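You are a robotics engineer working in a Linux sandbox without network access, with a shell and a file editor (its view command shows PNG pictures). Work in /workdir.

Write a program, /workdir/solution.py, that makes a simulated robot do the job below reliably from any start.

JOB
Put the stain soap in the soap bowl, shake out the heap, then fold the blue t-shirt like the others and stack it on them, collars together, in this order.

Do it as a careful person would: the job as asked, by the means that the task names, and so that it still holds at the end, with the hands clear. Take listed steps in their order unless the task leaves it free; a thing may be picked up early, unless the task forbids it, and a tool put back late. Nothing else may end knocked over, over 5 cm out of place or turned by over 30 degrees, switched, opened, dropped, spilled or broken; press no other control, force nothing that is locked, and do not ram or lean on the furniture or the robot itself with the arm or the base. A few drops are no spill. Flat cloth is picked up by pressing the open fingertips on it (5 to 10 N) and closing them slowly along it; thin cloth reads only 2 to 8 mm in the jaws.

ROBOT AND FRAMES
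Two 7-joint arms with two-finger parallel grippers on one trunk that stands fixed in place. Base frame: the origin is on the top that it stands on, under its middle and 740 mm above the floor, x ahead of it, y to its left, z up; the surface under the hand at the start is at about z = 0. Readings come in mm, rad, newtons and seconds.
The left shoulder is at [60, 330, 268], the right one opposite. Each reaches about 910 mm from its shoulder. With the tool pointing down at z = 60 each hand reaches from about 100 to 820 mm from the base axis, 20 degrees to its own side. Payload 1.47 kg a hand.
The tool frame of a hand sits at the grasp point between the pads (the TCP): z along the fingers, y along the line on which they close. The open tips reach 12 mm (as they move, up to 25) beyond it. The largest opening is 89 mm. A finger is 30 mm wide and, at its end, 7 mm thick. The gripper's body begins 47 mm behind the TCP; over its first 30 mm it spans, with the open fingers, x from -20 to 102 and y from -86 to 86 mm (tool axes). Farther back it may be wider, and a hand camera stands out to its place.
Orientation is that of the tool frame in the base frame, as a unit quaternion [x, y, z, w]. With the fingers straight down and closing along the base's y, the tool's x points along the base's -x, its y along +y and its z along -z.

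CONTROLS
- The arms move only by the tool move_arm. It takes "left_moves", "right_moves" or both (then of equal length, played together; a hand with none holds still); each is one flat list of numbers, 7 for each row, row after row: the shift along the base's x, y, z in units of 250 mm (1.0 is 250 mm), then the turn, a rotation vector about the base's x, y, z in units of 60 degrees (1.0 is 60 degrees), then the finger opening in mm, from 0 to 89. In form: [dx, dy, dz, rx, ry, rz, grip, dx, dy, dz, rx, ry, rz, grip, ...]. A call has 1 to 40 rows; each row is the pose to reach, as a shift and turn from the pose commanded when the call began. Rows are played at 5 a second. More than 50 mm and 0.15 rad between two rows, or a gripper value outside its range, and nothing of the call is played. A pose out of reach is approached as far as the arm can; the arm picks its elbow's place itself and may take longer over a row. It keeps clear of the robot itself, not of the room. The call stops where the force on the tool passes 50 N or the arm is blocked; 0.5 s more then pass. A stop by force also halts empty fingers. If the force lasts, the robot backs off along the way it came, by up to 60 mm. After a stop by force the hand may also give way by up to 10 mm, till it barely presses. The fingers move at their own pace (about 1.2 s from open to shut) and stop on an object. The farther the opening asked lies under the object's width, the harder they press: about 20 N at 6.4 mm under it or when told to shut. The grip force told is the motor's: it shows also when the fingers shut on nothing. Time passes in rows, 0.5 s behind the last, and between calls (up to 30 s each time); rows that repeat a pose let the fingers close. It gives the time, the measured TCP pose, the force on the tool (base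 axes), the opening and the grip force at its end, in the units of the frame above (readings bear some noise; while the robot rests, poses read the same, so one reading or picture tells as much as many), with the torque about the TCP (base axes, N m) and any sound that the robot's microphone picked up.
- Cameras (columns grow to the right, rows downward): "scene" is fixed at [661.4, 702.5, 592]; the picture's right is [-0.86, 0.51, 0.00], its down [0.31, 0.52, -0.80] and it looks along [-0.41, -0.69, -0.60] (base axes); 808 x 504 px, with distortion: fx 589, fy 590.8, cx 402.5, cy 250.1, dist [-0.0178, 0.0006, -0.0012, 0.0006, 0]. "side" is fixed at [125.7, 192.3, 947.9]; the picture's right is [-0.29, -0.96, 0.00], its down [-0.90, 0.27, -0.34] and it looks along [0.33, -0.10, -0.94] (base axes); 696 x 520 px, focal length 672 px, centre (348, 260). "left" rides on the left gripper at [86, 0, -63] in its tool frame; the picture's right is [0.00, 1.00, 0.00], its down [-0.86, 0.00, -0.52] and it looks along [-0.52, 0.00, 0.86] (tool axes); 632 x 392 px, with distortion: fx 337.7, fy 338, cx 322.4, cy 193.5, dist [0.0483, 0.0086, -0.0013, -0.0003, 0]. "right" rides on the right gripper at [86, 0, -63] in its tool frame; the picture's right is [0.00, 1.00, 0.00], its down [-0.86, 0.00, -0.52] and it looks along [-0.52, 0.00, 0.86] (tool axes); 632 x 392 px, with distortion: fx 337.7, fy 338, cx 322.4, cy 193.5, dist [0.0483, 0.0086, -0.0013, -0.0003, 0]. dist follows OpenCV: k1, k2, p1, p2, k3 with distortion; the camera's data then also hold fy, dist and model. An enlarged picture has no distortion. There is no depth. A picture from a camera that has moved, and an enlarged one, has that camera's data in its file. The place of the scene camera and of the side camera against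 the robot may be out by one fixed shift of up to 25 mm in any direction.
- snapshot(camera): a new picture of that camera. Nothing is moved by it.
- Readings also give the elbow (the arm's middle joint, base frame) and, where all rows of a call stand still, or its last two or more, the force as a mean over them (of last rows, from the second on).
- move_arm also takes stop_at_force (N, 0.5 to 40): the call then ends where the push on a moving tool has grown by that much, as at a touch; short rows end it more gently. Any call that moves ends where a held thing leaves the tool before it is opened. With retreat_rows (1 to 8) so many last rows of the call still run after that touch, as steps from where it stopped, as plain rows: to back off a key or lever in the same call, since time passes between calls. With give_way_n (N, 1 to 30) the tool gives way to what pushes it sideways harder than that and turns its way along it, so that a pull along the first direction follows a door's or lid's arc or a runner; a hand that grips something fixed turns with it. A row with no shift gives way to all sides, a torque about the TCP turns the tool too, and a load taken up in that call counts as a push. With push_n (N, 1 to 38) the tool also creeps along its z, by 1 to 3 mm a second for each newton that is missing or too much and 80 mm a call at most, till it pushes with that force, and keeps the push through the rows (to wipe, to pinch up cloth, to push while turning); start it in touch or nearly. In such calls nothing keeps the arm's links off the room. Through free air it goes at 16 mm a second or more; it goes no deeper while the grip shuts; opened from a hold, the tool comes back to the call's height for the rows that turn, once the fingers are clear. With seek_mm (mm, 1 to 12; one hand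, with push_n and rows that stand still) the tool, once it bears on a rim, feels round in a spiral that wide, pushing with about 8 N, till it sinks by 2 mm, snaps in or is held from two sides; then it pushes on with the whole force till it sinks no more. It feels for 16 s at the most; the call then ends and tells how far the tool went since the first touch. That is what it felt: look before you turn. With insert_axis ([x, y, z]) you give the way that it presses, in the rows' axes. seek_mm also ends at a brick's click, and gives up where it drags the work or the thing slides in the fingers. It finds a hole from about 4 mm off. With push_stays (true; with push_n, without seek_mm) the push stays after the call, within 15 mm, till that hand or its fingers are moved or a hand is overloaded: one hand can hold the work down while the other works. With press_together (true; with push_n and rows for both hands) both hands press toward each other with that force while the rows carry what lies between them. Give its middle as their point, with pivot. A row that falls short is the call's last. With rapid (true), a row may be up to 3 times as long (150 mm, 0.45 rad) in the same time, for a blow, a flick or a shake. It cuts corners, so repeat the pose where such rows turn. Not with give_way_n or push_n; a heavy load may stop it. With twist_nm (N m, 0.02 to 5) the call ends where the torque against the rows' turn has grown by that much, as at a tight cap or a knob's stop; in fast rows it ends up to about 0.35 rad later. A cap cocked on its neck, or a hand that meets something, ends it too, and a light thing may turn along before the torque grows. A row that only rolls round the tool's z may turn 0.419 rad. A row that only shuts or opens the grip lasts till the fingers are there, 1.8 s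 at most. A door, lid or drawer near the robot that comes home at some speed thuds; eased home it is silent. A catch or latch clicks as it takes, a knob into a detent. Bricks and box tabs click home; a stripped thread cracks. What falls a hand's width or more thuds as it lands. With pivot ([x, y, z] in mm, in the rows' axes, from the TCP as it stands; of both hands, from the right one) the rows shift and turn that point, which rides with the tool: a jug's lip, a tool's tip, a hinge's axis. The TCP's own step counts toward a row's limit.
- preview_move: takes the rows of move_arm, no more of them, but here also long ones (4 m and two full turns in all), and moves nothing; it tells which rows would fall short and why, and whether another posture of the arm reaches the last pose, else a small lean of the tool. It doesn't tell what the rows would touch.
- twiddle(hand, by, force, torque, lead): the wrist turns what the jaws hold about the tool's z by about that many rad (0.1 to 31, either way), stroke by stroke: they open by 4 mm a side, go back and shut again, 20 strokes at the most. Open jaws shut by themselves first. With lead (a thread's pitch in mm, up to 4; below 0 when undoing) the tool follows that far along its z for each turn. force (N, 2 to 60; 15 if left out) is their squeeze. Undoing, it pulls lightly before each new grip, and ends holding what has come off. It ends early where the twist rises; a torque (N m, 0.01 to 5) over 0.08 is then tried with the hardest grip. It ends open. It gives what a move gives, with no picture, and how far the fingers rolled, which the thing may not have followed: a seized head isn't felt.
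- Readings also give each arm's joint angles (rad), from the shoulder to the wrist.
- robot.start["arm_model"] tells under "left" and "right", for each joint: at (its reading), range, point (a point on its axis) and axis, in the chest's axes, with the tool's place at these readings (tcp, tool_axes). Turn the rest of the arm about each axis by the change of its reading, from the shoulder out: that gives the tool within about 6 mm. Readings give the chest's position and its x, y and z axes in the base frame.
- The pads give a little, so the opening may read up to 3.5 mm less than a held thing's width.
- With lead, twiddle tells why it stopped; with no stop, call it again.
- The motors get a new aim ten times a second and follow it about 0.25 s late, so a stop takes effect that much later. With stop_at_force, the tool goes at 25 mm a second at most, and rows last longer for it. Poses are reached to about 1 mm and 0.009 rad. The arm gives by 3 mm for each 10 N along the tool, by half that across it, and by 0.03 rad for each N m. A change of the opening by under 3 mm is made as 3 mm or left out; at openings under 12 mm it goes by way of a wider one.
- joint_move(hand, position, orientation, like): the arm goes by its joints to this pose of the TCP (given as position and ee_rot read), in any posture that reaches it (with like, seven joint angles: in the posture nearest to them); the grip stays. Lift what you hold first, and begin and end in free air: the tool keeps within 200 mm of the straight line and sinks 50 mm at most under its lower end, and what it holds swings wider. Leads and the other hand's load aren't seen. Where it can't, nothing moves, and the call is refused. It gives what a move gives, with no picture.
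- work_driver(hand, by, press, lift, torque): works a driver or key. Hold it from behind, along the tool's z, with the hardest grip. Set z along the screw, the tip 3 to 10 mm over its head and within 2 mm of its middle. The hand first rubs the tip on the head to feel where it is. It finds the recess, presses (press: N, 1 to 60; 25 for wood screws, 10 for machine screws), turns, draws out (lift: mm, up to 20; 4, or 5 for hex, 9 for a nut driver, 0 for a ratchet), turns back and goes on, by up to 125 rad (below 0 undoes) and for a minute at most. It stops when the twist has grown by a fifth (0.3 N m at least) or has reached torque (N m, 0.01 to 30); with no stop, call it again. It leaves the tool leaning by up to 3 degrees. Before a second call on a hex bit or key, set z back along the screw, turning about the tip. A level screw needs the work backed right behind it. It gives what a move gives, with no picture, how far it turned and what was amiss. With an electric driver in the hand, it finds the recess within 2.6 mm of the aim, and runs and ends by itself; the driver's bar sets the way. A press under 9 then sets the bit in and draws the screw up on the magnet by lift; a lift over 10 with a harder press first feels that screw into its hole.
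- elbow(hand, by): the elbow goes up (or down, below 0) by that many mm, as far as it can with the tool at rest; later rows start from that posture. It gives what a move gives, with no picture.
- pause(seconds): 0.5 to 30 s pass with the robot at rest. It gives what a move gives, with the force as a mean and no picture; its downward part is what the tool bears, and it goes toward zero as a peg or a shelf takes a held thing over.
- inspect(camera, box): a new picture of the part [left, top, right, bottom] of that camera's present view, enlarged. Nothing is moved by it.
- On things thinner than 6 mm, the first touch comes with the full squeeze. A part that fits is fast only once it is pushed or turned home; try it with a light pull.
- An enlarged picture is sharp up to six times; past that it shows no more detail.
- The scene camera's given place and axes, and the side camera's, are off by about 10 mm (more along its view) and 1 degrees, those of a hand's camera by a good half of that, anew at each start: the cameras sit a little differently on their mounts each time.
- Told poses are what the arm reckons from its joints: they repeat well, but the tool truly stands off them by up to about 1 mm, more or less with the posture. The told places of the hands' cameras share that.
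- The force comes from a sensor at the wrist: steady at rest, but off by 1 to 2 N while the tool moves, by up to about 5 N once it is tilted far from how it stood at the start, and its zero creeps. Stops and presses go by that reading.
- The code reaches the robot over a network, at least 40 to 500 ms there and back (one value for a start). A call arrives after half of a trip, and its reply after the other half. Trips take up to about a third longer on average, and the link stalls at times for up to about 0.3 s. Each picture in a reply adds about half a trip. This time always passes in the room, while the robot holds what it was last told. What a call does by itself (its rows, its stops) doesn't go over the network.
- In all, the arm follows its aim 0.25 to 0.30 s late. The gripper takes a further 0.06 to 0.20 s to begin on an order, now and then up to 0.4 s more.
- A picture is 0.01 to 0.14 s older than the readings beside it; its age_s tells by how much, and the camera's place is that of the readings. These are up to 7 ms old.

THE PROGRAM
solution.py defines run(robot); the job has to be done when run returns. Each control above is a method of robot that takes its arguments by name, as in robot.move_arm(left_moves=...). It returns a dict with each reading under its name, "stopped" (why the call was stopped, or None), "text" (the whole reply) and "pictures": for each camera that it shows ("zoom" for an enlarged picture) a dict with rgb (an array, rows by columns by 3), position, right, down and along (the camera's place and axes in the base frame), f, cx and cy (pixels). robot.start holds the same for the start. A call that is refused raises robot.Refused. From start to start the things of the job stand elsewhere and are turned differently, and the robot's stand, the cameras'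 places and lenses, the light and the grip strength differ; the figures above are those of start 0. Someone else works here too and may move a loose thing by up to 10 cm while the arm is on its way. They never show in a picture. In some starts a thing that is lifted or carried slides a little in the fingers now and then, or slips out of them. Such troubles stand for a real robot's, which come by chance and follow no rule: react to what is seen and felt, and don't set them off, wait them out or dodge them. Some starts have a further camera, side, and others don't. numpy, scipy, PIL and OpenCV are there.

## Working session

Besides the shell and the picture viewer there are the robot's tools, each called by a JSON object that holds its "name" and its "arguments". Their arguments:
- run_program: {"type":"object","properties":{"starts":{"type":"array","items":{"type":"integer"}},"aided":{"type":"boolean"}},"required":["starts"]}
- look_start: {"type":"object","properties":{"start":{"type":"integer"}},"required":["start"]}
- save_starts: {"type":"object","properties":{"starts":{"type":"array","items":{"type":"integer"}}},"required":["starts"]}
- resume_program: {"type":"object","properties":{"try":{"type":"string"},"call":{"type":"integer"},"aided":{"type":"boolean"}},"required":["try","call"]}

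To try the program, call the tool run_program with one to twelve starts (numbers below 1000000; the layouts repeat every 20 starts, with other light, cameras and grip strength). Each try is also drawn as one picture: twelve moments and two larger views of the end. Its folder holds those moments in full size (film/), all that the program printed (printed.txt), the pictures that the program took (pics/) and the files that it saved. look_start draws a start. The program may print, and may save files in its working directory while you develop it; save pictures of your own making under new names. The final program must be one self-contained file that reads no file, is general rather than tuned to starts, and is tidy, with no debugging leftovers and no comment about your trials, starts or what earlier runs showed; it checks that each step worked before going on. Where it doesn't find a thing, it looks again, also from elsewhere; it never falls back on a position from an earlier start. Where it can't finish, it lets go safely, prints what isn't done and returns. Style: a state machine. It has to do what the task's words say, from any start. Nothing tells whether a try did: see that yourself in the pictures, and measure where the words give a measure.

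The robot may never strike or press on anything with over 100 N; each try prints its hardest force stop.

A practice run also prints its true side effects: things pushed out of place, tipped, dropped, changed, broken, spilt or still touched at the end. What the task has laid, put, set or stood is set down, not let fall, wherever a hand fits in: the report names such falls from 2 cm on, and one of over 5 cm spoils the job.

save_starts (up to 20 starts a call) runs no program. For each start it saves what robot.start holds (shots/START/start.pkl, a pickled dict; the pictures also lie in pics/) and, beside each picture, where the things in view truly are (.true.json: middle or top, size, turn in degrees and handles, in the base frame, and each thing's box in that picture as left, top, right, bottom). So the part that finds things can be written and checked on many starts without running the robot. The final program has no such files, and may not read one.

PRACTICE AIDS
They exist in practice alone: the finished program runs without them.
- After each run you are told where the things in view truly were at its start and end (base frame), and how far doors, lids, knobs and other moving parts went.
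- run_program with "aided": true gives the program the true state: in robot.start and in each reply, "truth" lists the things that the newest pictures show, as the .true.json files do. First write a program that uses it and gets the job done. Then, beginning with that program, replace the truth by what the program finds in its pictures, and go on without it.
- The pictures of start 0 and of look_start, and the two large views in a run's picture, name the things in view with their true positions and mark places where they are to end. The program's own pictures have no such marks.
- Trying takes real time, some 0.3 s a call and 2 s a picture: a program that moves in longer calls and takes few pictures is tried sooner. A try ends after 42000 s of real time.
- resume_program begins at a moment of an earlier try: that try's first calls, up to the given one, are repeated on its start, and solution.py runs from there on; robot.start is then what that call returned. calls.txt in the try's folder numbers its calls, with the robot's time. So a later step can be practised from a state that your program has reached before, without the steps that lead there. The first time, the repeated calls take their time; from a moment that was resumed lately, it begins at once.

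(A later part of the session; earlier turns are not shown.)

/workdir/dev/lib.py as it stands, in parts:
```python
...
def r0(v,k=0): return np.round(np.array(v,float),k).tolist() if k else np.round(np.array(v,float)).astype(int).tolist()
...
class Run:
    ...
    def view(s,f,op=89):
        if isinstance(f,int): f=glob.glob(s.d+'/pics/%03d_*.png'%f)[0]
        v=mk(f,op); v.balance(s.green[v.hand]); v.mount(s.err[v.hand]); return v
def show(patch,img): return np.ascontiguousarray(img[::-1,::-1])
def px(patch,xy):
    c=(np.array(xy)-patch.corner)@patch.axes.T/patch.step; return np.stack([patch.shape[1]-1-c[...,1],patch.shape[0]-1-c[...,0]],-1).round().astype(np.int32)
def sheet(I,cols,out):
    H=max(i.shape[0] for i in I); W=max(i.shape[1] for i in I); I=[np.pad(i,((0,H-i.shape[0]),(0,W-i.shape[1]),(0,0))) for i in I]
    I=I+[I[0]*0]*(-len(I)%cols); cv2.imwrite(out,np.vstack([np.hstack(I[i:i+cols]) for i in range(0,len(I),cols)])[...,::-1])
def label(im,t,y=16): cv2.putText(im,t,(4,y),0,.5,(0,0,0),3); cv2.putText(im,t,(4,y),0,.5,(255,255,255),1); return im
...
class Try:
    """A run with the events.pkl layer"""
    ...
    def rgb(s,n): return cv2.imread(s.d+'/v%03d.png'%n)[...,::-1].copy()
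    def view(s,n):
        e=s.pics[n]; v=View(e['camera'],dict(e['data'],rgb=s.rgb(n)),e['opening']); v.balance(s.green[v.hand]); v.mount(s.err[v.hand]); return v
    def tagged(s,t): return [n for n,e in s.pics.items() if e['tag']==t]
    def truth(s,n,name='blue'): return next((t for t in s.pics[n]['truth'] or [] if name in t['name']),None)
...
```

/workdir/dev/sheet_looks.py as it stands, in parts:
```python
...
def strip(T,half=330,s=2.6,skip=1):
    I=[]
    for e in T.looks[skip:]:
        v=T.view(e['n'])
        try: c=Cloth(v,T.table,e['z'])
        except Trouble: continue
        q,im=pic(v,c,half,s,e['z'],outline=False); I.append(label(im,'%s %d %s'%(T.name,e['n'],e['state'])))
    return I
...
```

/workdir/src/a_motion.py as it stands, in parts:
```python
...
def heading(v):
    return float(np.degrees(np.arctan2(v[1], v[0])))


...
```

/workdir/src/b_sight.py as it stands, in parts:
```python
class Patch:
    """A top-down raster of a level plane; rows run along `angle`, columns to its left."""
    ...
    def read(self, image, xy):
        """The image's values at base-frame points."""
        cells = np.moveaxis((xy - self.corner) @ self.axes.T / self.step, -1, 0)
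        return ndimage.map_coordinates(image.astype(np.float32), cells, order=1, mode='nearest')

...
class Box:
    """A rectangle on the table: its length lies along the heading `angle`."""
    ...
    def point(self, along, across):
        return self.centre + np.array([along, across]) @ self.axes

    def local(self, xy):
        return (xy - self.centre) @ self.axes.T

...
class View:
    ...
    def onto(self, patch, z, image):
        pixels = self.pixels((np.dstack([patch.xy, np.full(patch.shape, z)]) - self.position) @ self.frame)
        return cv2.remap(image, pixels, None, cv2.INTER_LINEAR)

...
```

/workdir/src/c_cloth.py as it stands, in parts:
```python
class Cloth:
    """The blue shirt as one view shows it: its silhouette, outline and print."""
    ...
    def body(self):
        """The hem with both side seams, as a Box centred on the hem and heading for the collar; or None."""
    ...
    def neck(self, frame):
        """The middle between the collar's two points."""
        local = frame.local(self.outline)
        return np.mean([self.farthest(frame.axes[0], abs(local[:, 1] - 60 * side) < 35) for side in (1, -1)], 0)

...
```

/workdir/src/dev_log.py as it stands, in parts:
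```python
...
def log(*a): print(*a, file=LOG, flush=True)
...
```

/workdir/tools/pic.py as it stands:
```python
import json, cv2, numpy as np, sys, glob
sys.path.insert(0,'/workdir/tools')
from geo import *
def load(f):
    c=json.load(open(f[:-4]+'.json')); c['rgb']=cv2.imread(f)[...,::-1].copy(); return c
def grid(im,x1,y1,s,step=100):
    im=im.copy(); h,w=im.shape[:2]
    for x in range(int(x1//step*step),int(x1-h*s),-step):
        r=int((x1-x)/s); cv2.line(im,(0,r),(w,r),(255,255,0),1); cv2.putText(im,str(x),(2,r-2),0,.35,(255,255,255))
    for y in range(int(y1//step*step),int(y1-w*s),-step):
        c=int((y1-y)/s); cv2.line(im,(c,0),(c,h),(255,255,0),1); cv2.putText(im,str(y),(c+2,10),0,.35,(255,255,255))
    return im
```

View /workdir/view/a.png

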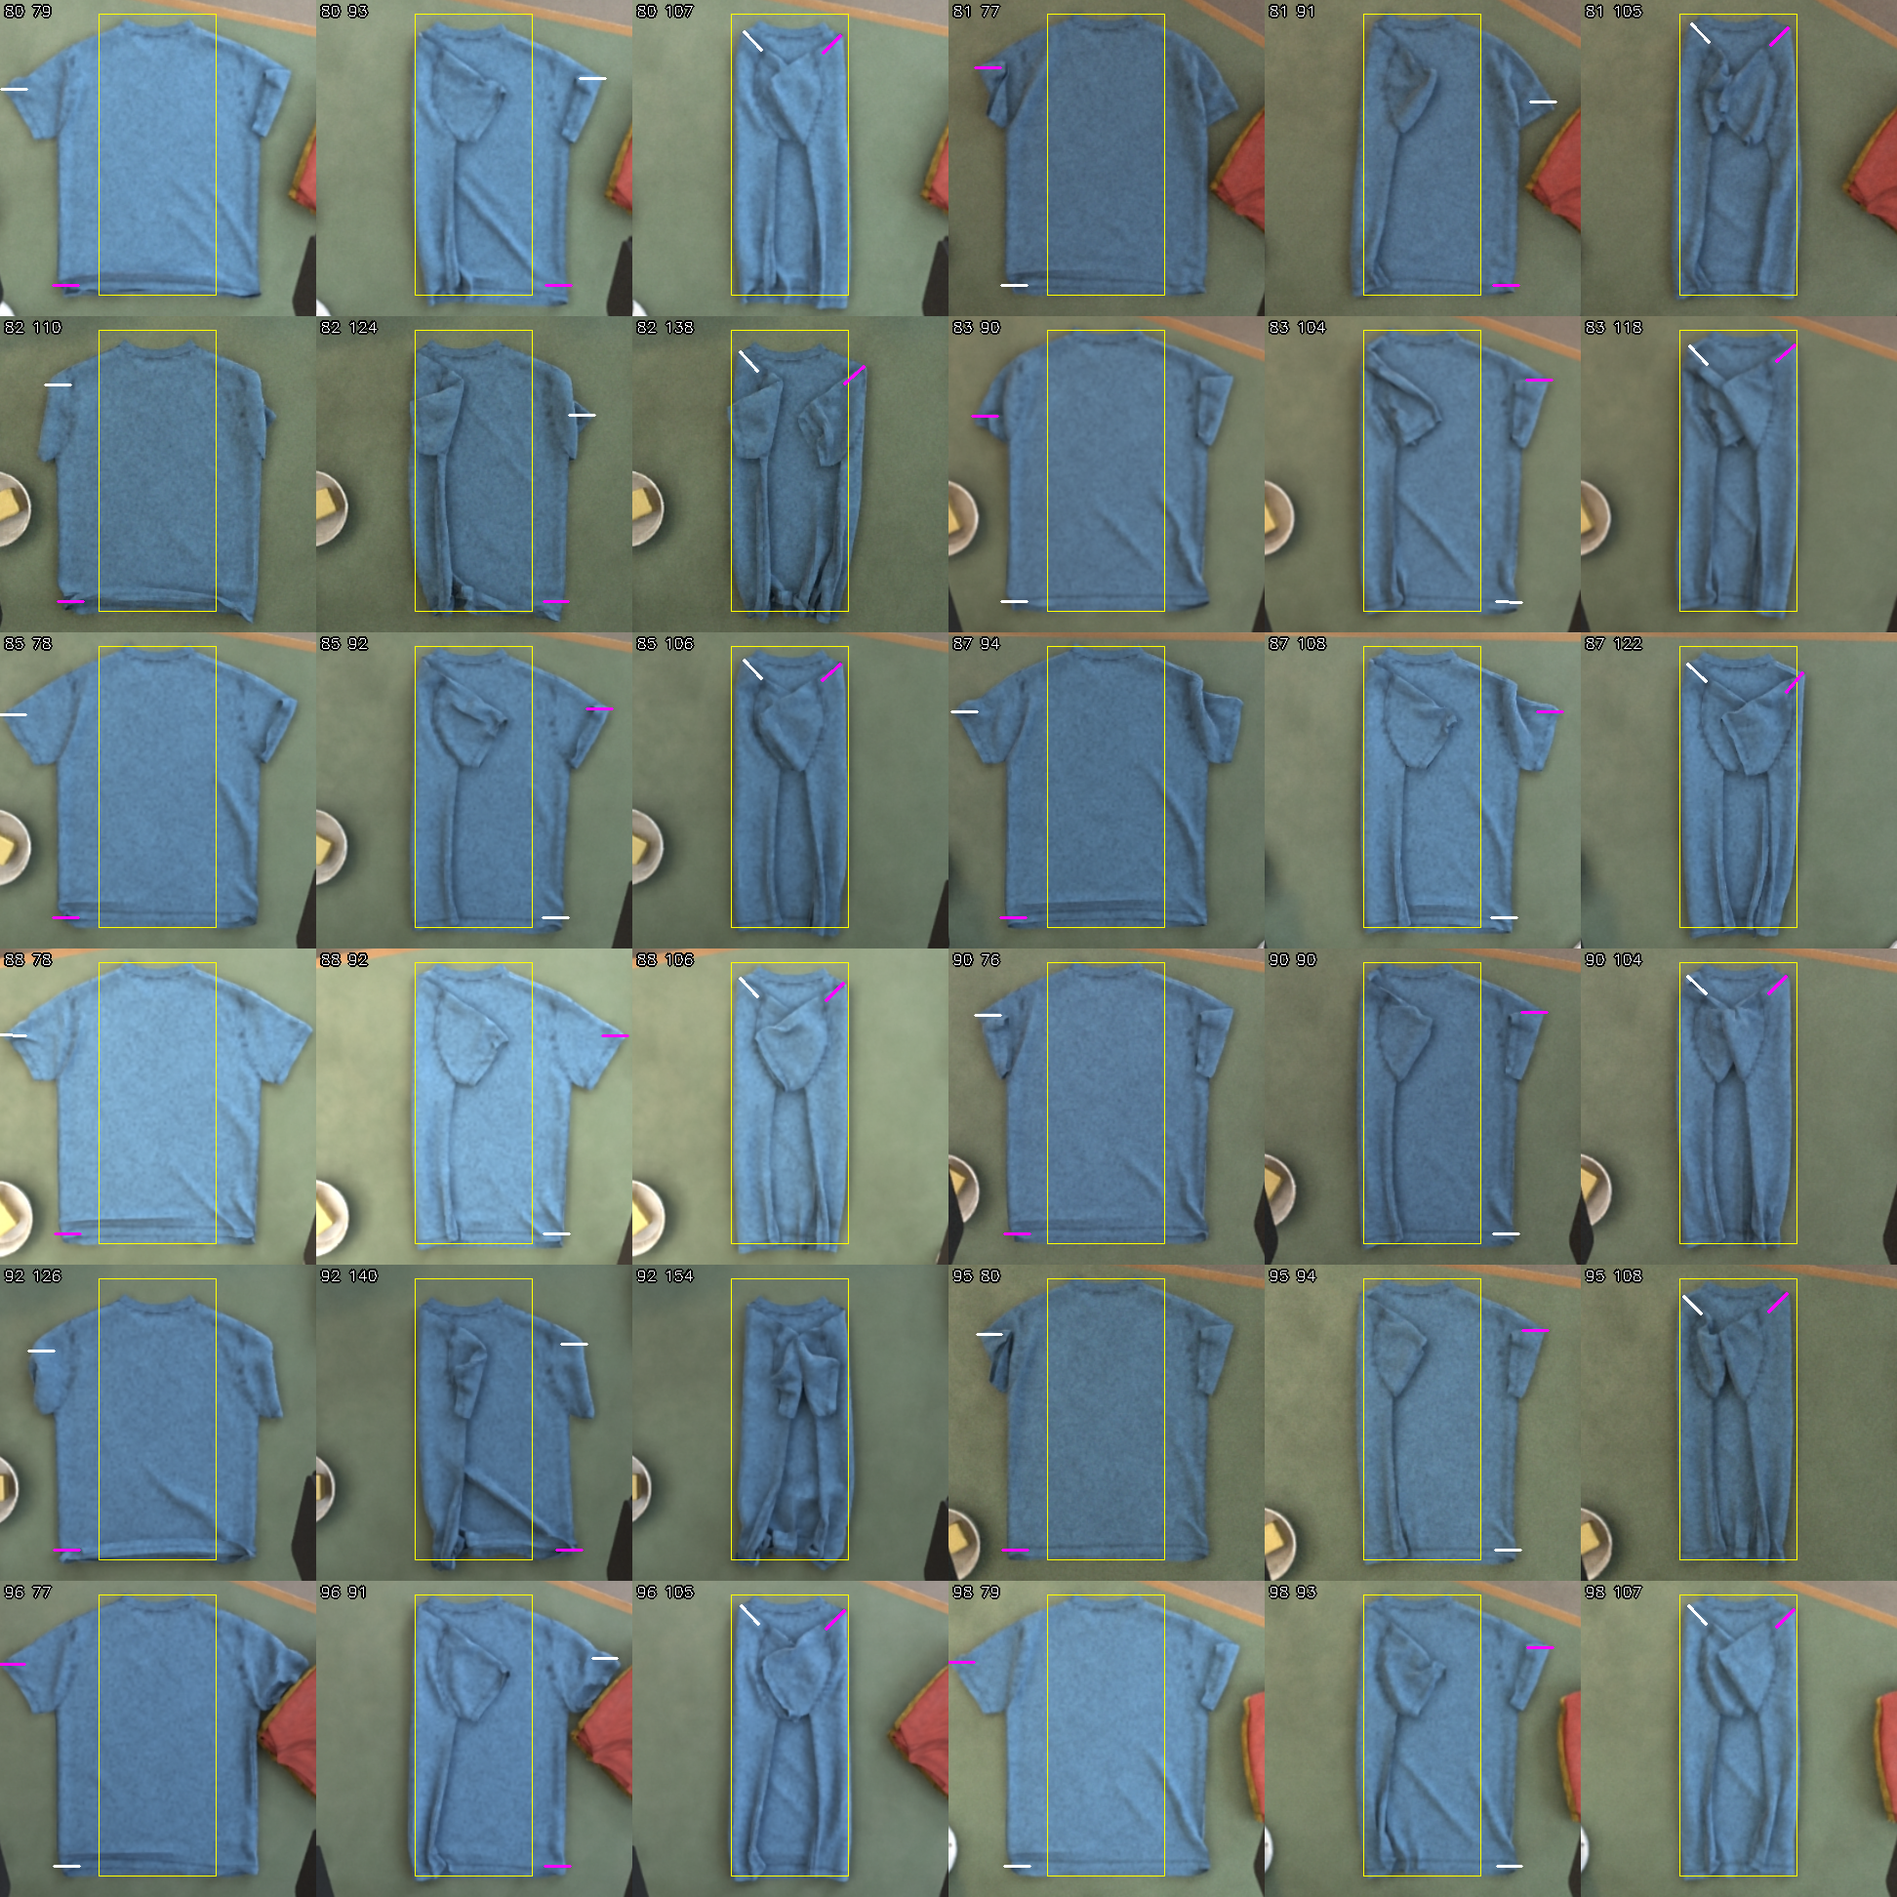

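```bash
cd /workdir && cat > dev/hems.py <<'E'
exec(open('/workdir/dev/lib.py').read())
I=[]
for a in sys.argv[1:]:
    T=Try(a); TL=[l.strip()[:200] for l in open(T.d+'/log.txt') if l.startswith('take')]
    for k,tk in enumerate(T.takes):
        if tk['state']!='lay_flat': continue
        e0=[e for e in T.looks if e['n']<=tk['n']][-1]; e1=[e for e in T.looks if e['n']>tk['n']]
        if not e1: continue
        row=[]
        for e in (e0,e1[0]):
            v=T.view(e['n']); c=Cloth(v,T.table,4); b=c.body()
            if not b: row.append(np.zeros((110,440,3),np.uint8)); continue
            q=Patch(b.point(30,0),(55,220),1.,b.angle); im=show(q,v.onto(q,4,v.rgb)); t=T.truth(e['n'])
            if e is e0:
                P={h:p[1][0][:2] for h,p in tk['paths'].items()}
                for h,p in tk['paths'].items():
                    d=Rot.from_quat(p[1][1]).apply([0,1,0])[:2]*22.5
                    cv2.line(im,*[tuple(px(q,p[1][0][:2]+s*d).tolist()) for s in(1,-1)],(255,255,255) if h=='left' else (255,0,255),1)
                tilt=lambda p:r0(np.degrees(np.arcsin(b.axes@Rot.from_quat(p[1]).apply([0,0,1])[:2])))
                S=Box((tk['paths']['left'][-3][0]+tk['paths']['right'][-3][0])[:2]/2,heading(tk['paths']['left'][-3][0]-tk['paths']['right'][-3][0])-90,0,0)
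                t2=lambda p:r0(np.degrees(np.arcsin(S.axes@Rot.from_quat(p[1]).apply([0,0,1])[:2])))
                print(T.name,e['n'],'pinch',{h[0]:r0(b.local(p)) for h,p in P.items()},'true',r0(b.local(np.array(t['own_corners'])[:2,:2])),'w %.0f'%b.width,'tilts',[tilt(p[1]) for p in tk['paths'].values()],'high',[t2(p[4]) for p in tk['paths'].values()],'low',[t2(p[6]) for p in tk['paths'].values()],'last',[t2(p[-3]) for p in tk['paths'].values()],'far %.0f'%S.local(tk['paths']['left'][4][0][:2])[0],end=' ')
            else: print('-> neck',r0(b.local(c.neck(b))),'hem at',r0(S.local(b.centre)))
            row.append(label(im,'%s %d'%(T.name,e['n'])))
        I+=row
sheet(I,4,'/workdir/view/a.png')
E
python dev/hems.py 80 81 83 85 87 88 90 95 96 98 82 92 62 72
```

```text
80 63 pinch {'l': [20, -159], 'r': [22, 159]} true [[8, 179], [6, -179]] w 352 tilts [[0, 0], [0, 0]] high [[40, 0], [58, 0]] low [[20, 0], [20, 0]] last [[0, 15], [0, 0]] far 530 -> neck [481, 3] hem at [-27, 4]
81 61 pinch {'l': [19, -158], 'r': [20, 140]} true [[2, 169], [5, -176]] w 355 tilts [[0, 0], [0, 0]] high [[39, -7], [58, 0]] low [[20, -4], [20, 0]] last [[0, 15], [0, 0]] far 450 -> neck [491, 2] hem at [-41, -10]
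83 74 pinch {'l': [17, -158], 'r': [21, 159]} true [[10, 175], [5, -176]] w 354 tilts [[0, 0], [0, 0]] high [[35, -16], [58, 0]] low [[18, -8], [20, 0]] last [[0, 0], [0, 15]] far 530 -> neck [494, 0] hem at [-41, 5]
85 62 pinch {'l': [19, -159], 'r': [23, 160]} true [[8, 178], [6, -173]] w 355 tilts [[0, 0], [0, 0]] high [[39, -9], [58, 0]] low [[19, -5], [20, 0]] last [[0, 0], [0, -15]] far 530 -> neck [493, 1] hem at [-42, 0]
87 78 pinch {'l': [18, -160], 'r': [20, 156]} true [[13, 163], [7, -177]] w 354 tilts [[0, 0], [0, 0]] high [[40, -2], [40, 0]] low [[20, -1], [20, 0]] last [[0, 15], [0, -15]] far 530 -> neck [493, -4] hem at [-31, -4]
88 62 pinch {'l': [18, -157], 'r': [26, 155]} true [[15, 164], [6, -172]] w 353 tilts [[0, 0], [0, 0]] high [[58, 0], [40, 1]] low [[20, 0], [20, 0]] last [[0, 0], [0, -15]] far 530 -> neck [492, 1] hem at [-41, 1]
90 60 pinch {'l': [17, -157], 'r': [21, 157]} true [[14, 169], [4, -173]] w 355 tilts [[0, 0], [0, 0]] high [[40, -3], [58, 0]] low [[20, -1], [20, 0]] last [[0, 15], [0, 0]] far 530 -> neck [493, 0] hem at [-42, 6]
95 64 pinch {'l': [19, -158], 'r': [25, 159]} true [[13, 183], [7, -174]] w 352 tilts [[0, 0], [0, 0]] high [[39, -9], [58, 0]] low [[19, -5], [20, 0]] last [[0, 0], [0, -15]] far 530 -> neck [494, 4] hem at [-40, 1]
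96 61 pinch {'l': [16, -154], 'r': [19, 126]} true [[10, 145], [1, -169]] w 347 tilts [[0, 0], [0, 0]] high [[40, -4], [58, 0]] low [[20, -2], [20, 0]] last [[0, 15], [0, 0]] far 530 -> neck [492, 1] hem at [-43, -18]
98 63 pinch {'l': [21, -159], 'r': [19, 159]} true [[7, 184], [7, -172]] w 351 tilts [[0, 0], [0, 0]] high [[40, -4], [58, 0]] low [[20, -2], [20, 0]] last [[0, 15], [0, 0]] far 530 -> neck [492, 0] hem at [-44, 2]
82 62 pinch {'l': [19, -157], 'r': [19, 157]} true [[7, -164], [8, 176]] w 353 tilts [[0, 0], [0, 0]] high [[50, 22], [-12, 38]] low [[18, 9], [-6, 19]] last [[0, 0], [0, 0]] far 450 -> neck [483, -16] hem at [-38, -6]
82 78 pinch {'l': [28, -155], 'r': [22, 155]} true [[11, 167], [19, -174]] w 343 tilts [[0, 0], [0, 20]] high [[-20, -33], [47, -26]] low [[-10, -17], [17, -10]] last [[0, 0], [0, 15]] far 530 -> neck [465, 5] hem at [-23, 3]
82 94 pinch {'l': [16, 154], 'r': [18, -152]} true [[12, -167], [4, 167]] w 353 tilts [[0, 0], [0, 15]] high [[-20, -33], [47, -26]] low [[-10, -17], [17, -10]] last [[0, 15], [0, 15]] far 530 -> neck [473, 5] hem at [-39, -1]
92 62 pinch {'l': [22, -160], 'r': [18, 158]} true [[9, -174], [6, 176]] w 357 tilts [[0, 0], [0, 0]] high [[58, 4], [27, 46]] low [[20, 2], [11, 17]] last [[0, 0], [0, 0]] far 450 -> neck [461, -12] hem at [-20, 0]
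92 78 pinch {'l': [15, -152], 'r': [16, 156]} true [[9, 172], [10, -170]] w 349 tilts [[0, 0], [0, 0]] high [[-25, -48], [47, -26]] low [[-10, -17], [17, -10]] last [[0, 0], [0, 0]] far 530 -> neck [472, 3] hem at [-35, 8]
92 94 pinch {'l': [15, 150], 'r': [16, -152]} true [[5, -156], [13, 168]] w 353 tilts [[0, 0], [0, 15]] high [[-18, -34], [47, -26]] low [[-10, -17], [17, -10]] last [[0, 0], [0, 0]] far 450 -> neck [465, -2] hem at [-26, 2]
92 110 pinch {'l': [16, 157], 'r': [16, -152]} true [[3, -154], [3, 171]] w 349 tilts [[0, 0], [0, 0]] high [[-18, -34], [47, -26]] low [[-10, -17], [17, -10]] last [[0, 0], [0, 0]] far 450 -> neck [461, -3] hem at [-37, 2]
62 121 pinch {'l': [15, -156], 'r': [16, 158]} true [[5, -180], [24, 172]] w 350 tilts [[0, 0], [0, 0]] high [[-17, -35], [49, -23]] low [[-9, -18], [18, -9]] last [[0, 0], [0, 0]] far 530 -> neck [489, 2] hem at [-28, -3]
62 139 pinch {'l': [15, 157], 'r': [16, -157]} true [[7, 180], [-1, -163]] w 350 tilts [[0, 0], [0, 0]] high [[-10, -38], [50, -21]] low [[-6, -19], [18, -8]] last [[0, 15], [0, 15]] far 450 -> neck [488, 5] hem at [-28, 4]
62 157 pinch {'l': [16, 156], 'r': [16, -156]} true [[2, 175], [7, -164]] w 348 tilts [[0, 0], [0, 0]] high [[-10, -38], [50, -21]] low [[-6, -19], [18, -8]] last [[0, 0], [0, 0]] far 450 -> neck [490, 8] hem at [-39, 5]
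62 175 pinch {'l': [16, 157], 'r': [15, -157]} true [[16, 173], [5, -166]] w 349 tilts [[0, 0], [0, 0]] high [[-10, -38], [50, -21]] low [[-6, -19], [18, -8]] last [[0, 0], [0, 0]] far 450 -> neck [478, 9] hem at [-50, 2]
62 193 pinch {'l': [16, 158], 'r': [16, -158]} true [[-5, 173], [3, -165]] w 352 tilts [[0, 0], [0, 0]] high [[-10, -38], [50, -21]] low [[-6, -19], [18, -8]] last [[0, 0], [0, 0]] far 450 -> neck [473, 10] hem at [-55, 2]
72 104 pinch {'l': [9, -159], 'r': [9, 159]} true [[13, -180], [7, 178]] w 354 tilts [[0, 0], [0, 0]] high [[48, 24], [-15, 36]] low [[18, 9], [-8, 18]] last [[0, 0], [0, 0]] far 450 -> neck [489, -11] hem at [-15, -4]
72 122 pinch {'l': [9, -154], 'r': [9, 154]} true [[16, 177], [3, -175]] w 344 tilts [[0, 0], [0, 20]] high [[-14, -36], [49, -23]] low [[-8, -18], [18, -9]] last [[0, 0], [0, 0]] far 530 -> neck [493, 17] hem at [-12, 17]
```

View /workdir/view/a.png

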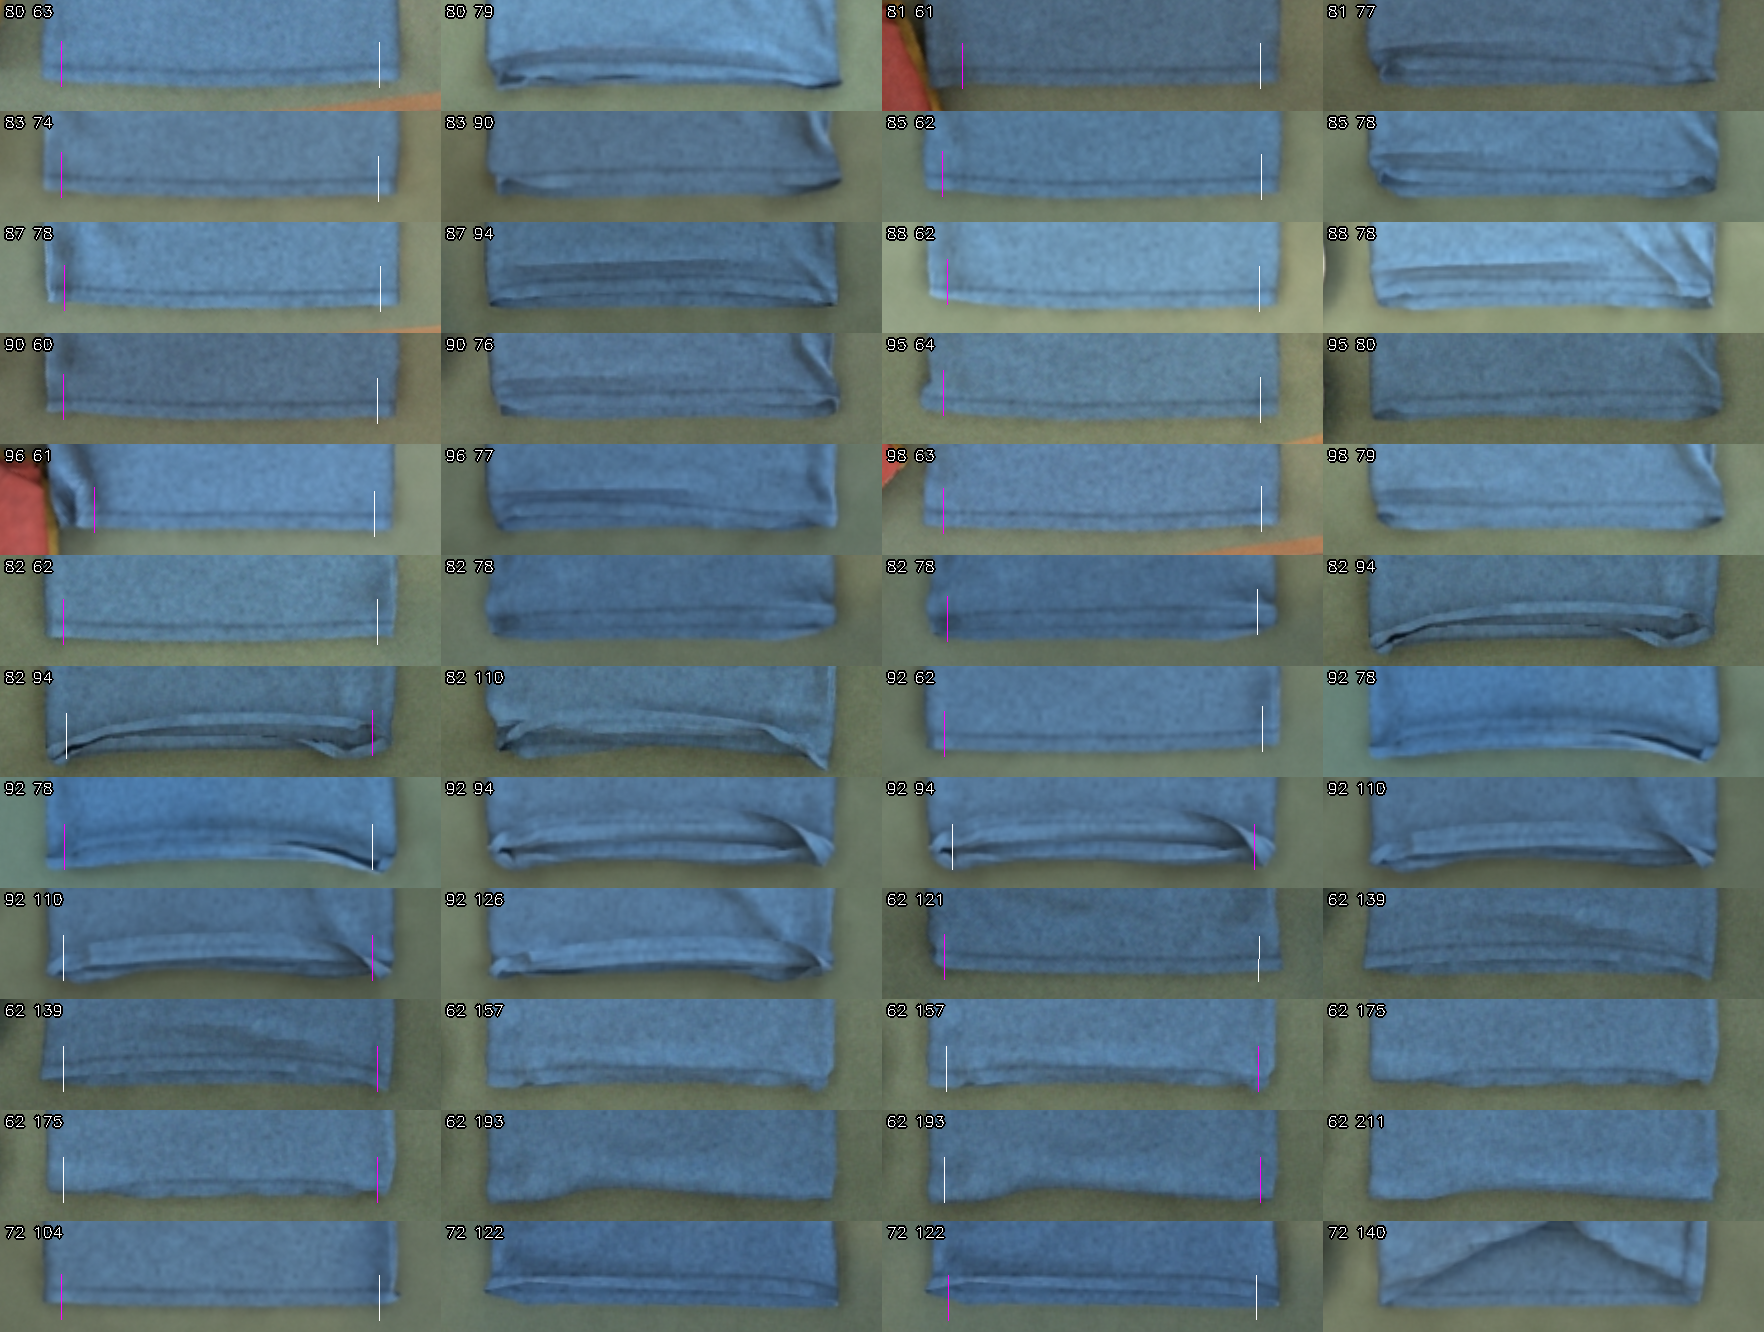

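```bash
cd /workdir && ls runs/015_start80/film runs/015_start80/pics | head -60 | tr '\n' ' '; python - <<'E'
exec(open('/workdir/dev/lib.py').read())
I=[]
for a in '80 83 85 95 96 98'.split():
    T=Try(a); n=T.tagged('end')[-1]; im=T.rgb(n); I.append(label(im,a))
sheet(I,3,'/workdir/view/a.png')
E
```

```text
runs/015_start80/film: 00_0s.png 01_23s.png 02_43s.png 03_69s.png 04_95s.png 05_115s.png 06_137s.png 07_167s.png 08_201s.png 09_258s.png 10_309s.png 11_338s.png  runs/015_start80/pics: 000_left.json 000_left.png 000_right.json 000_right.png 000_scene.json 000_scene.png 000_side.json 000_side.png 001_left.json 001_left.png 002_right.json 002_right.png 007_left.json 007_left.png 009_left.json 009_left.png 012_left.json 012_left.png 014_left.json 014_left.png 018_right.json 018_right.png 020_right.json 020_right.png 023_right.json 023_right.png 025_right.json 025_right.png 030_left.json 030_left.png 033_left.json 033_left.png 039_left.json 039_left.png 050_left.json 050_left.png 053_left.json 053_left.png 076_left.json 076_left.png 081_right.json 081_right.png 102_left.json 102_left.png 118_left.json 
```

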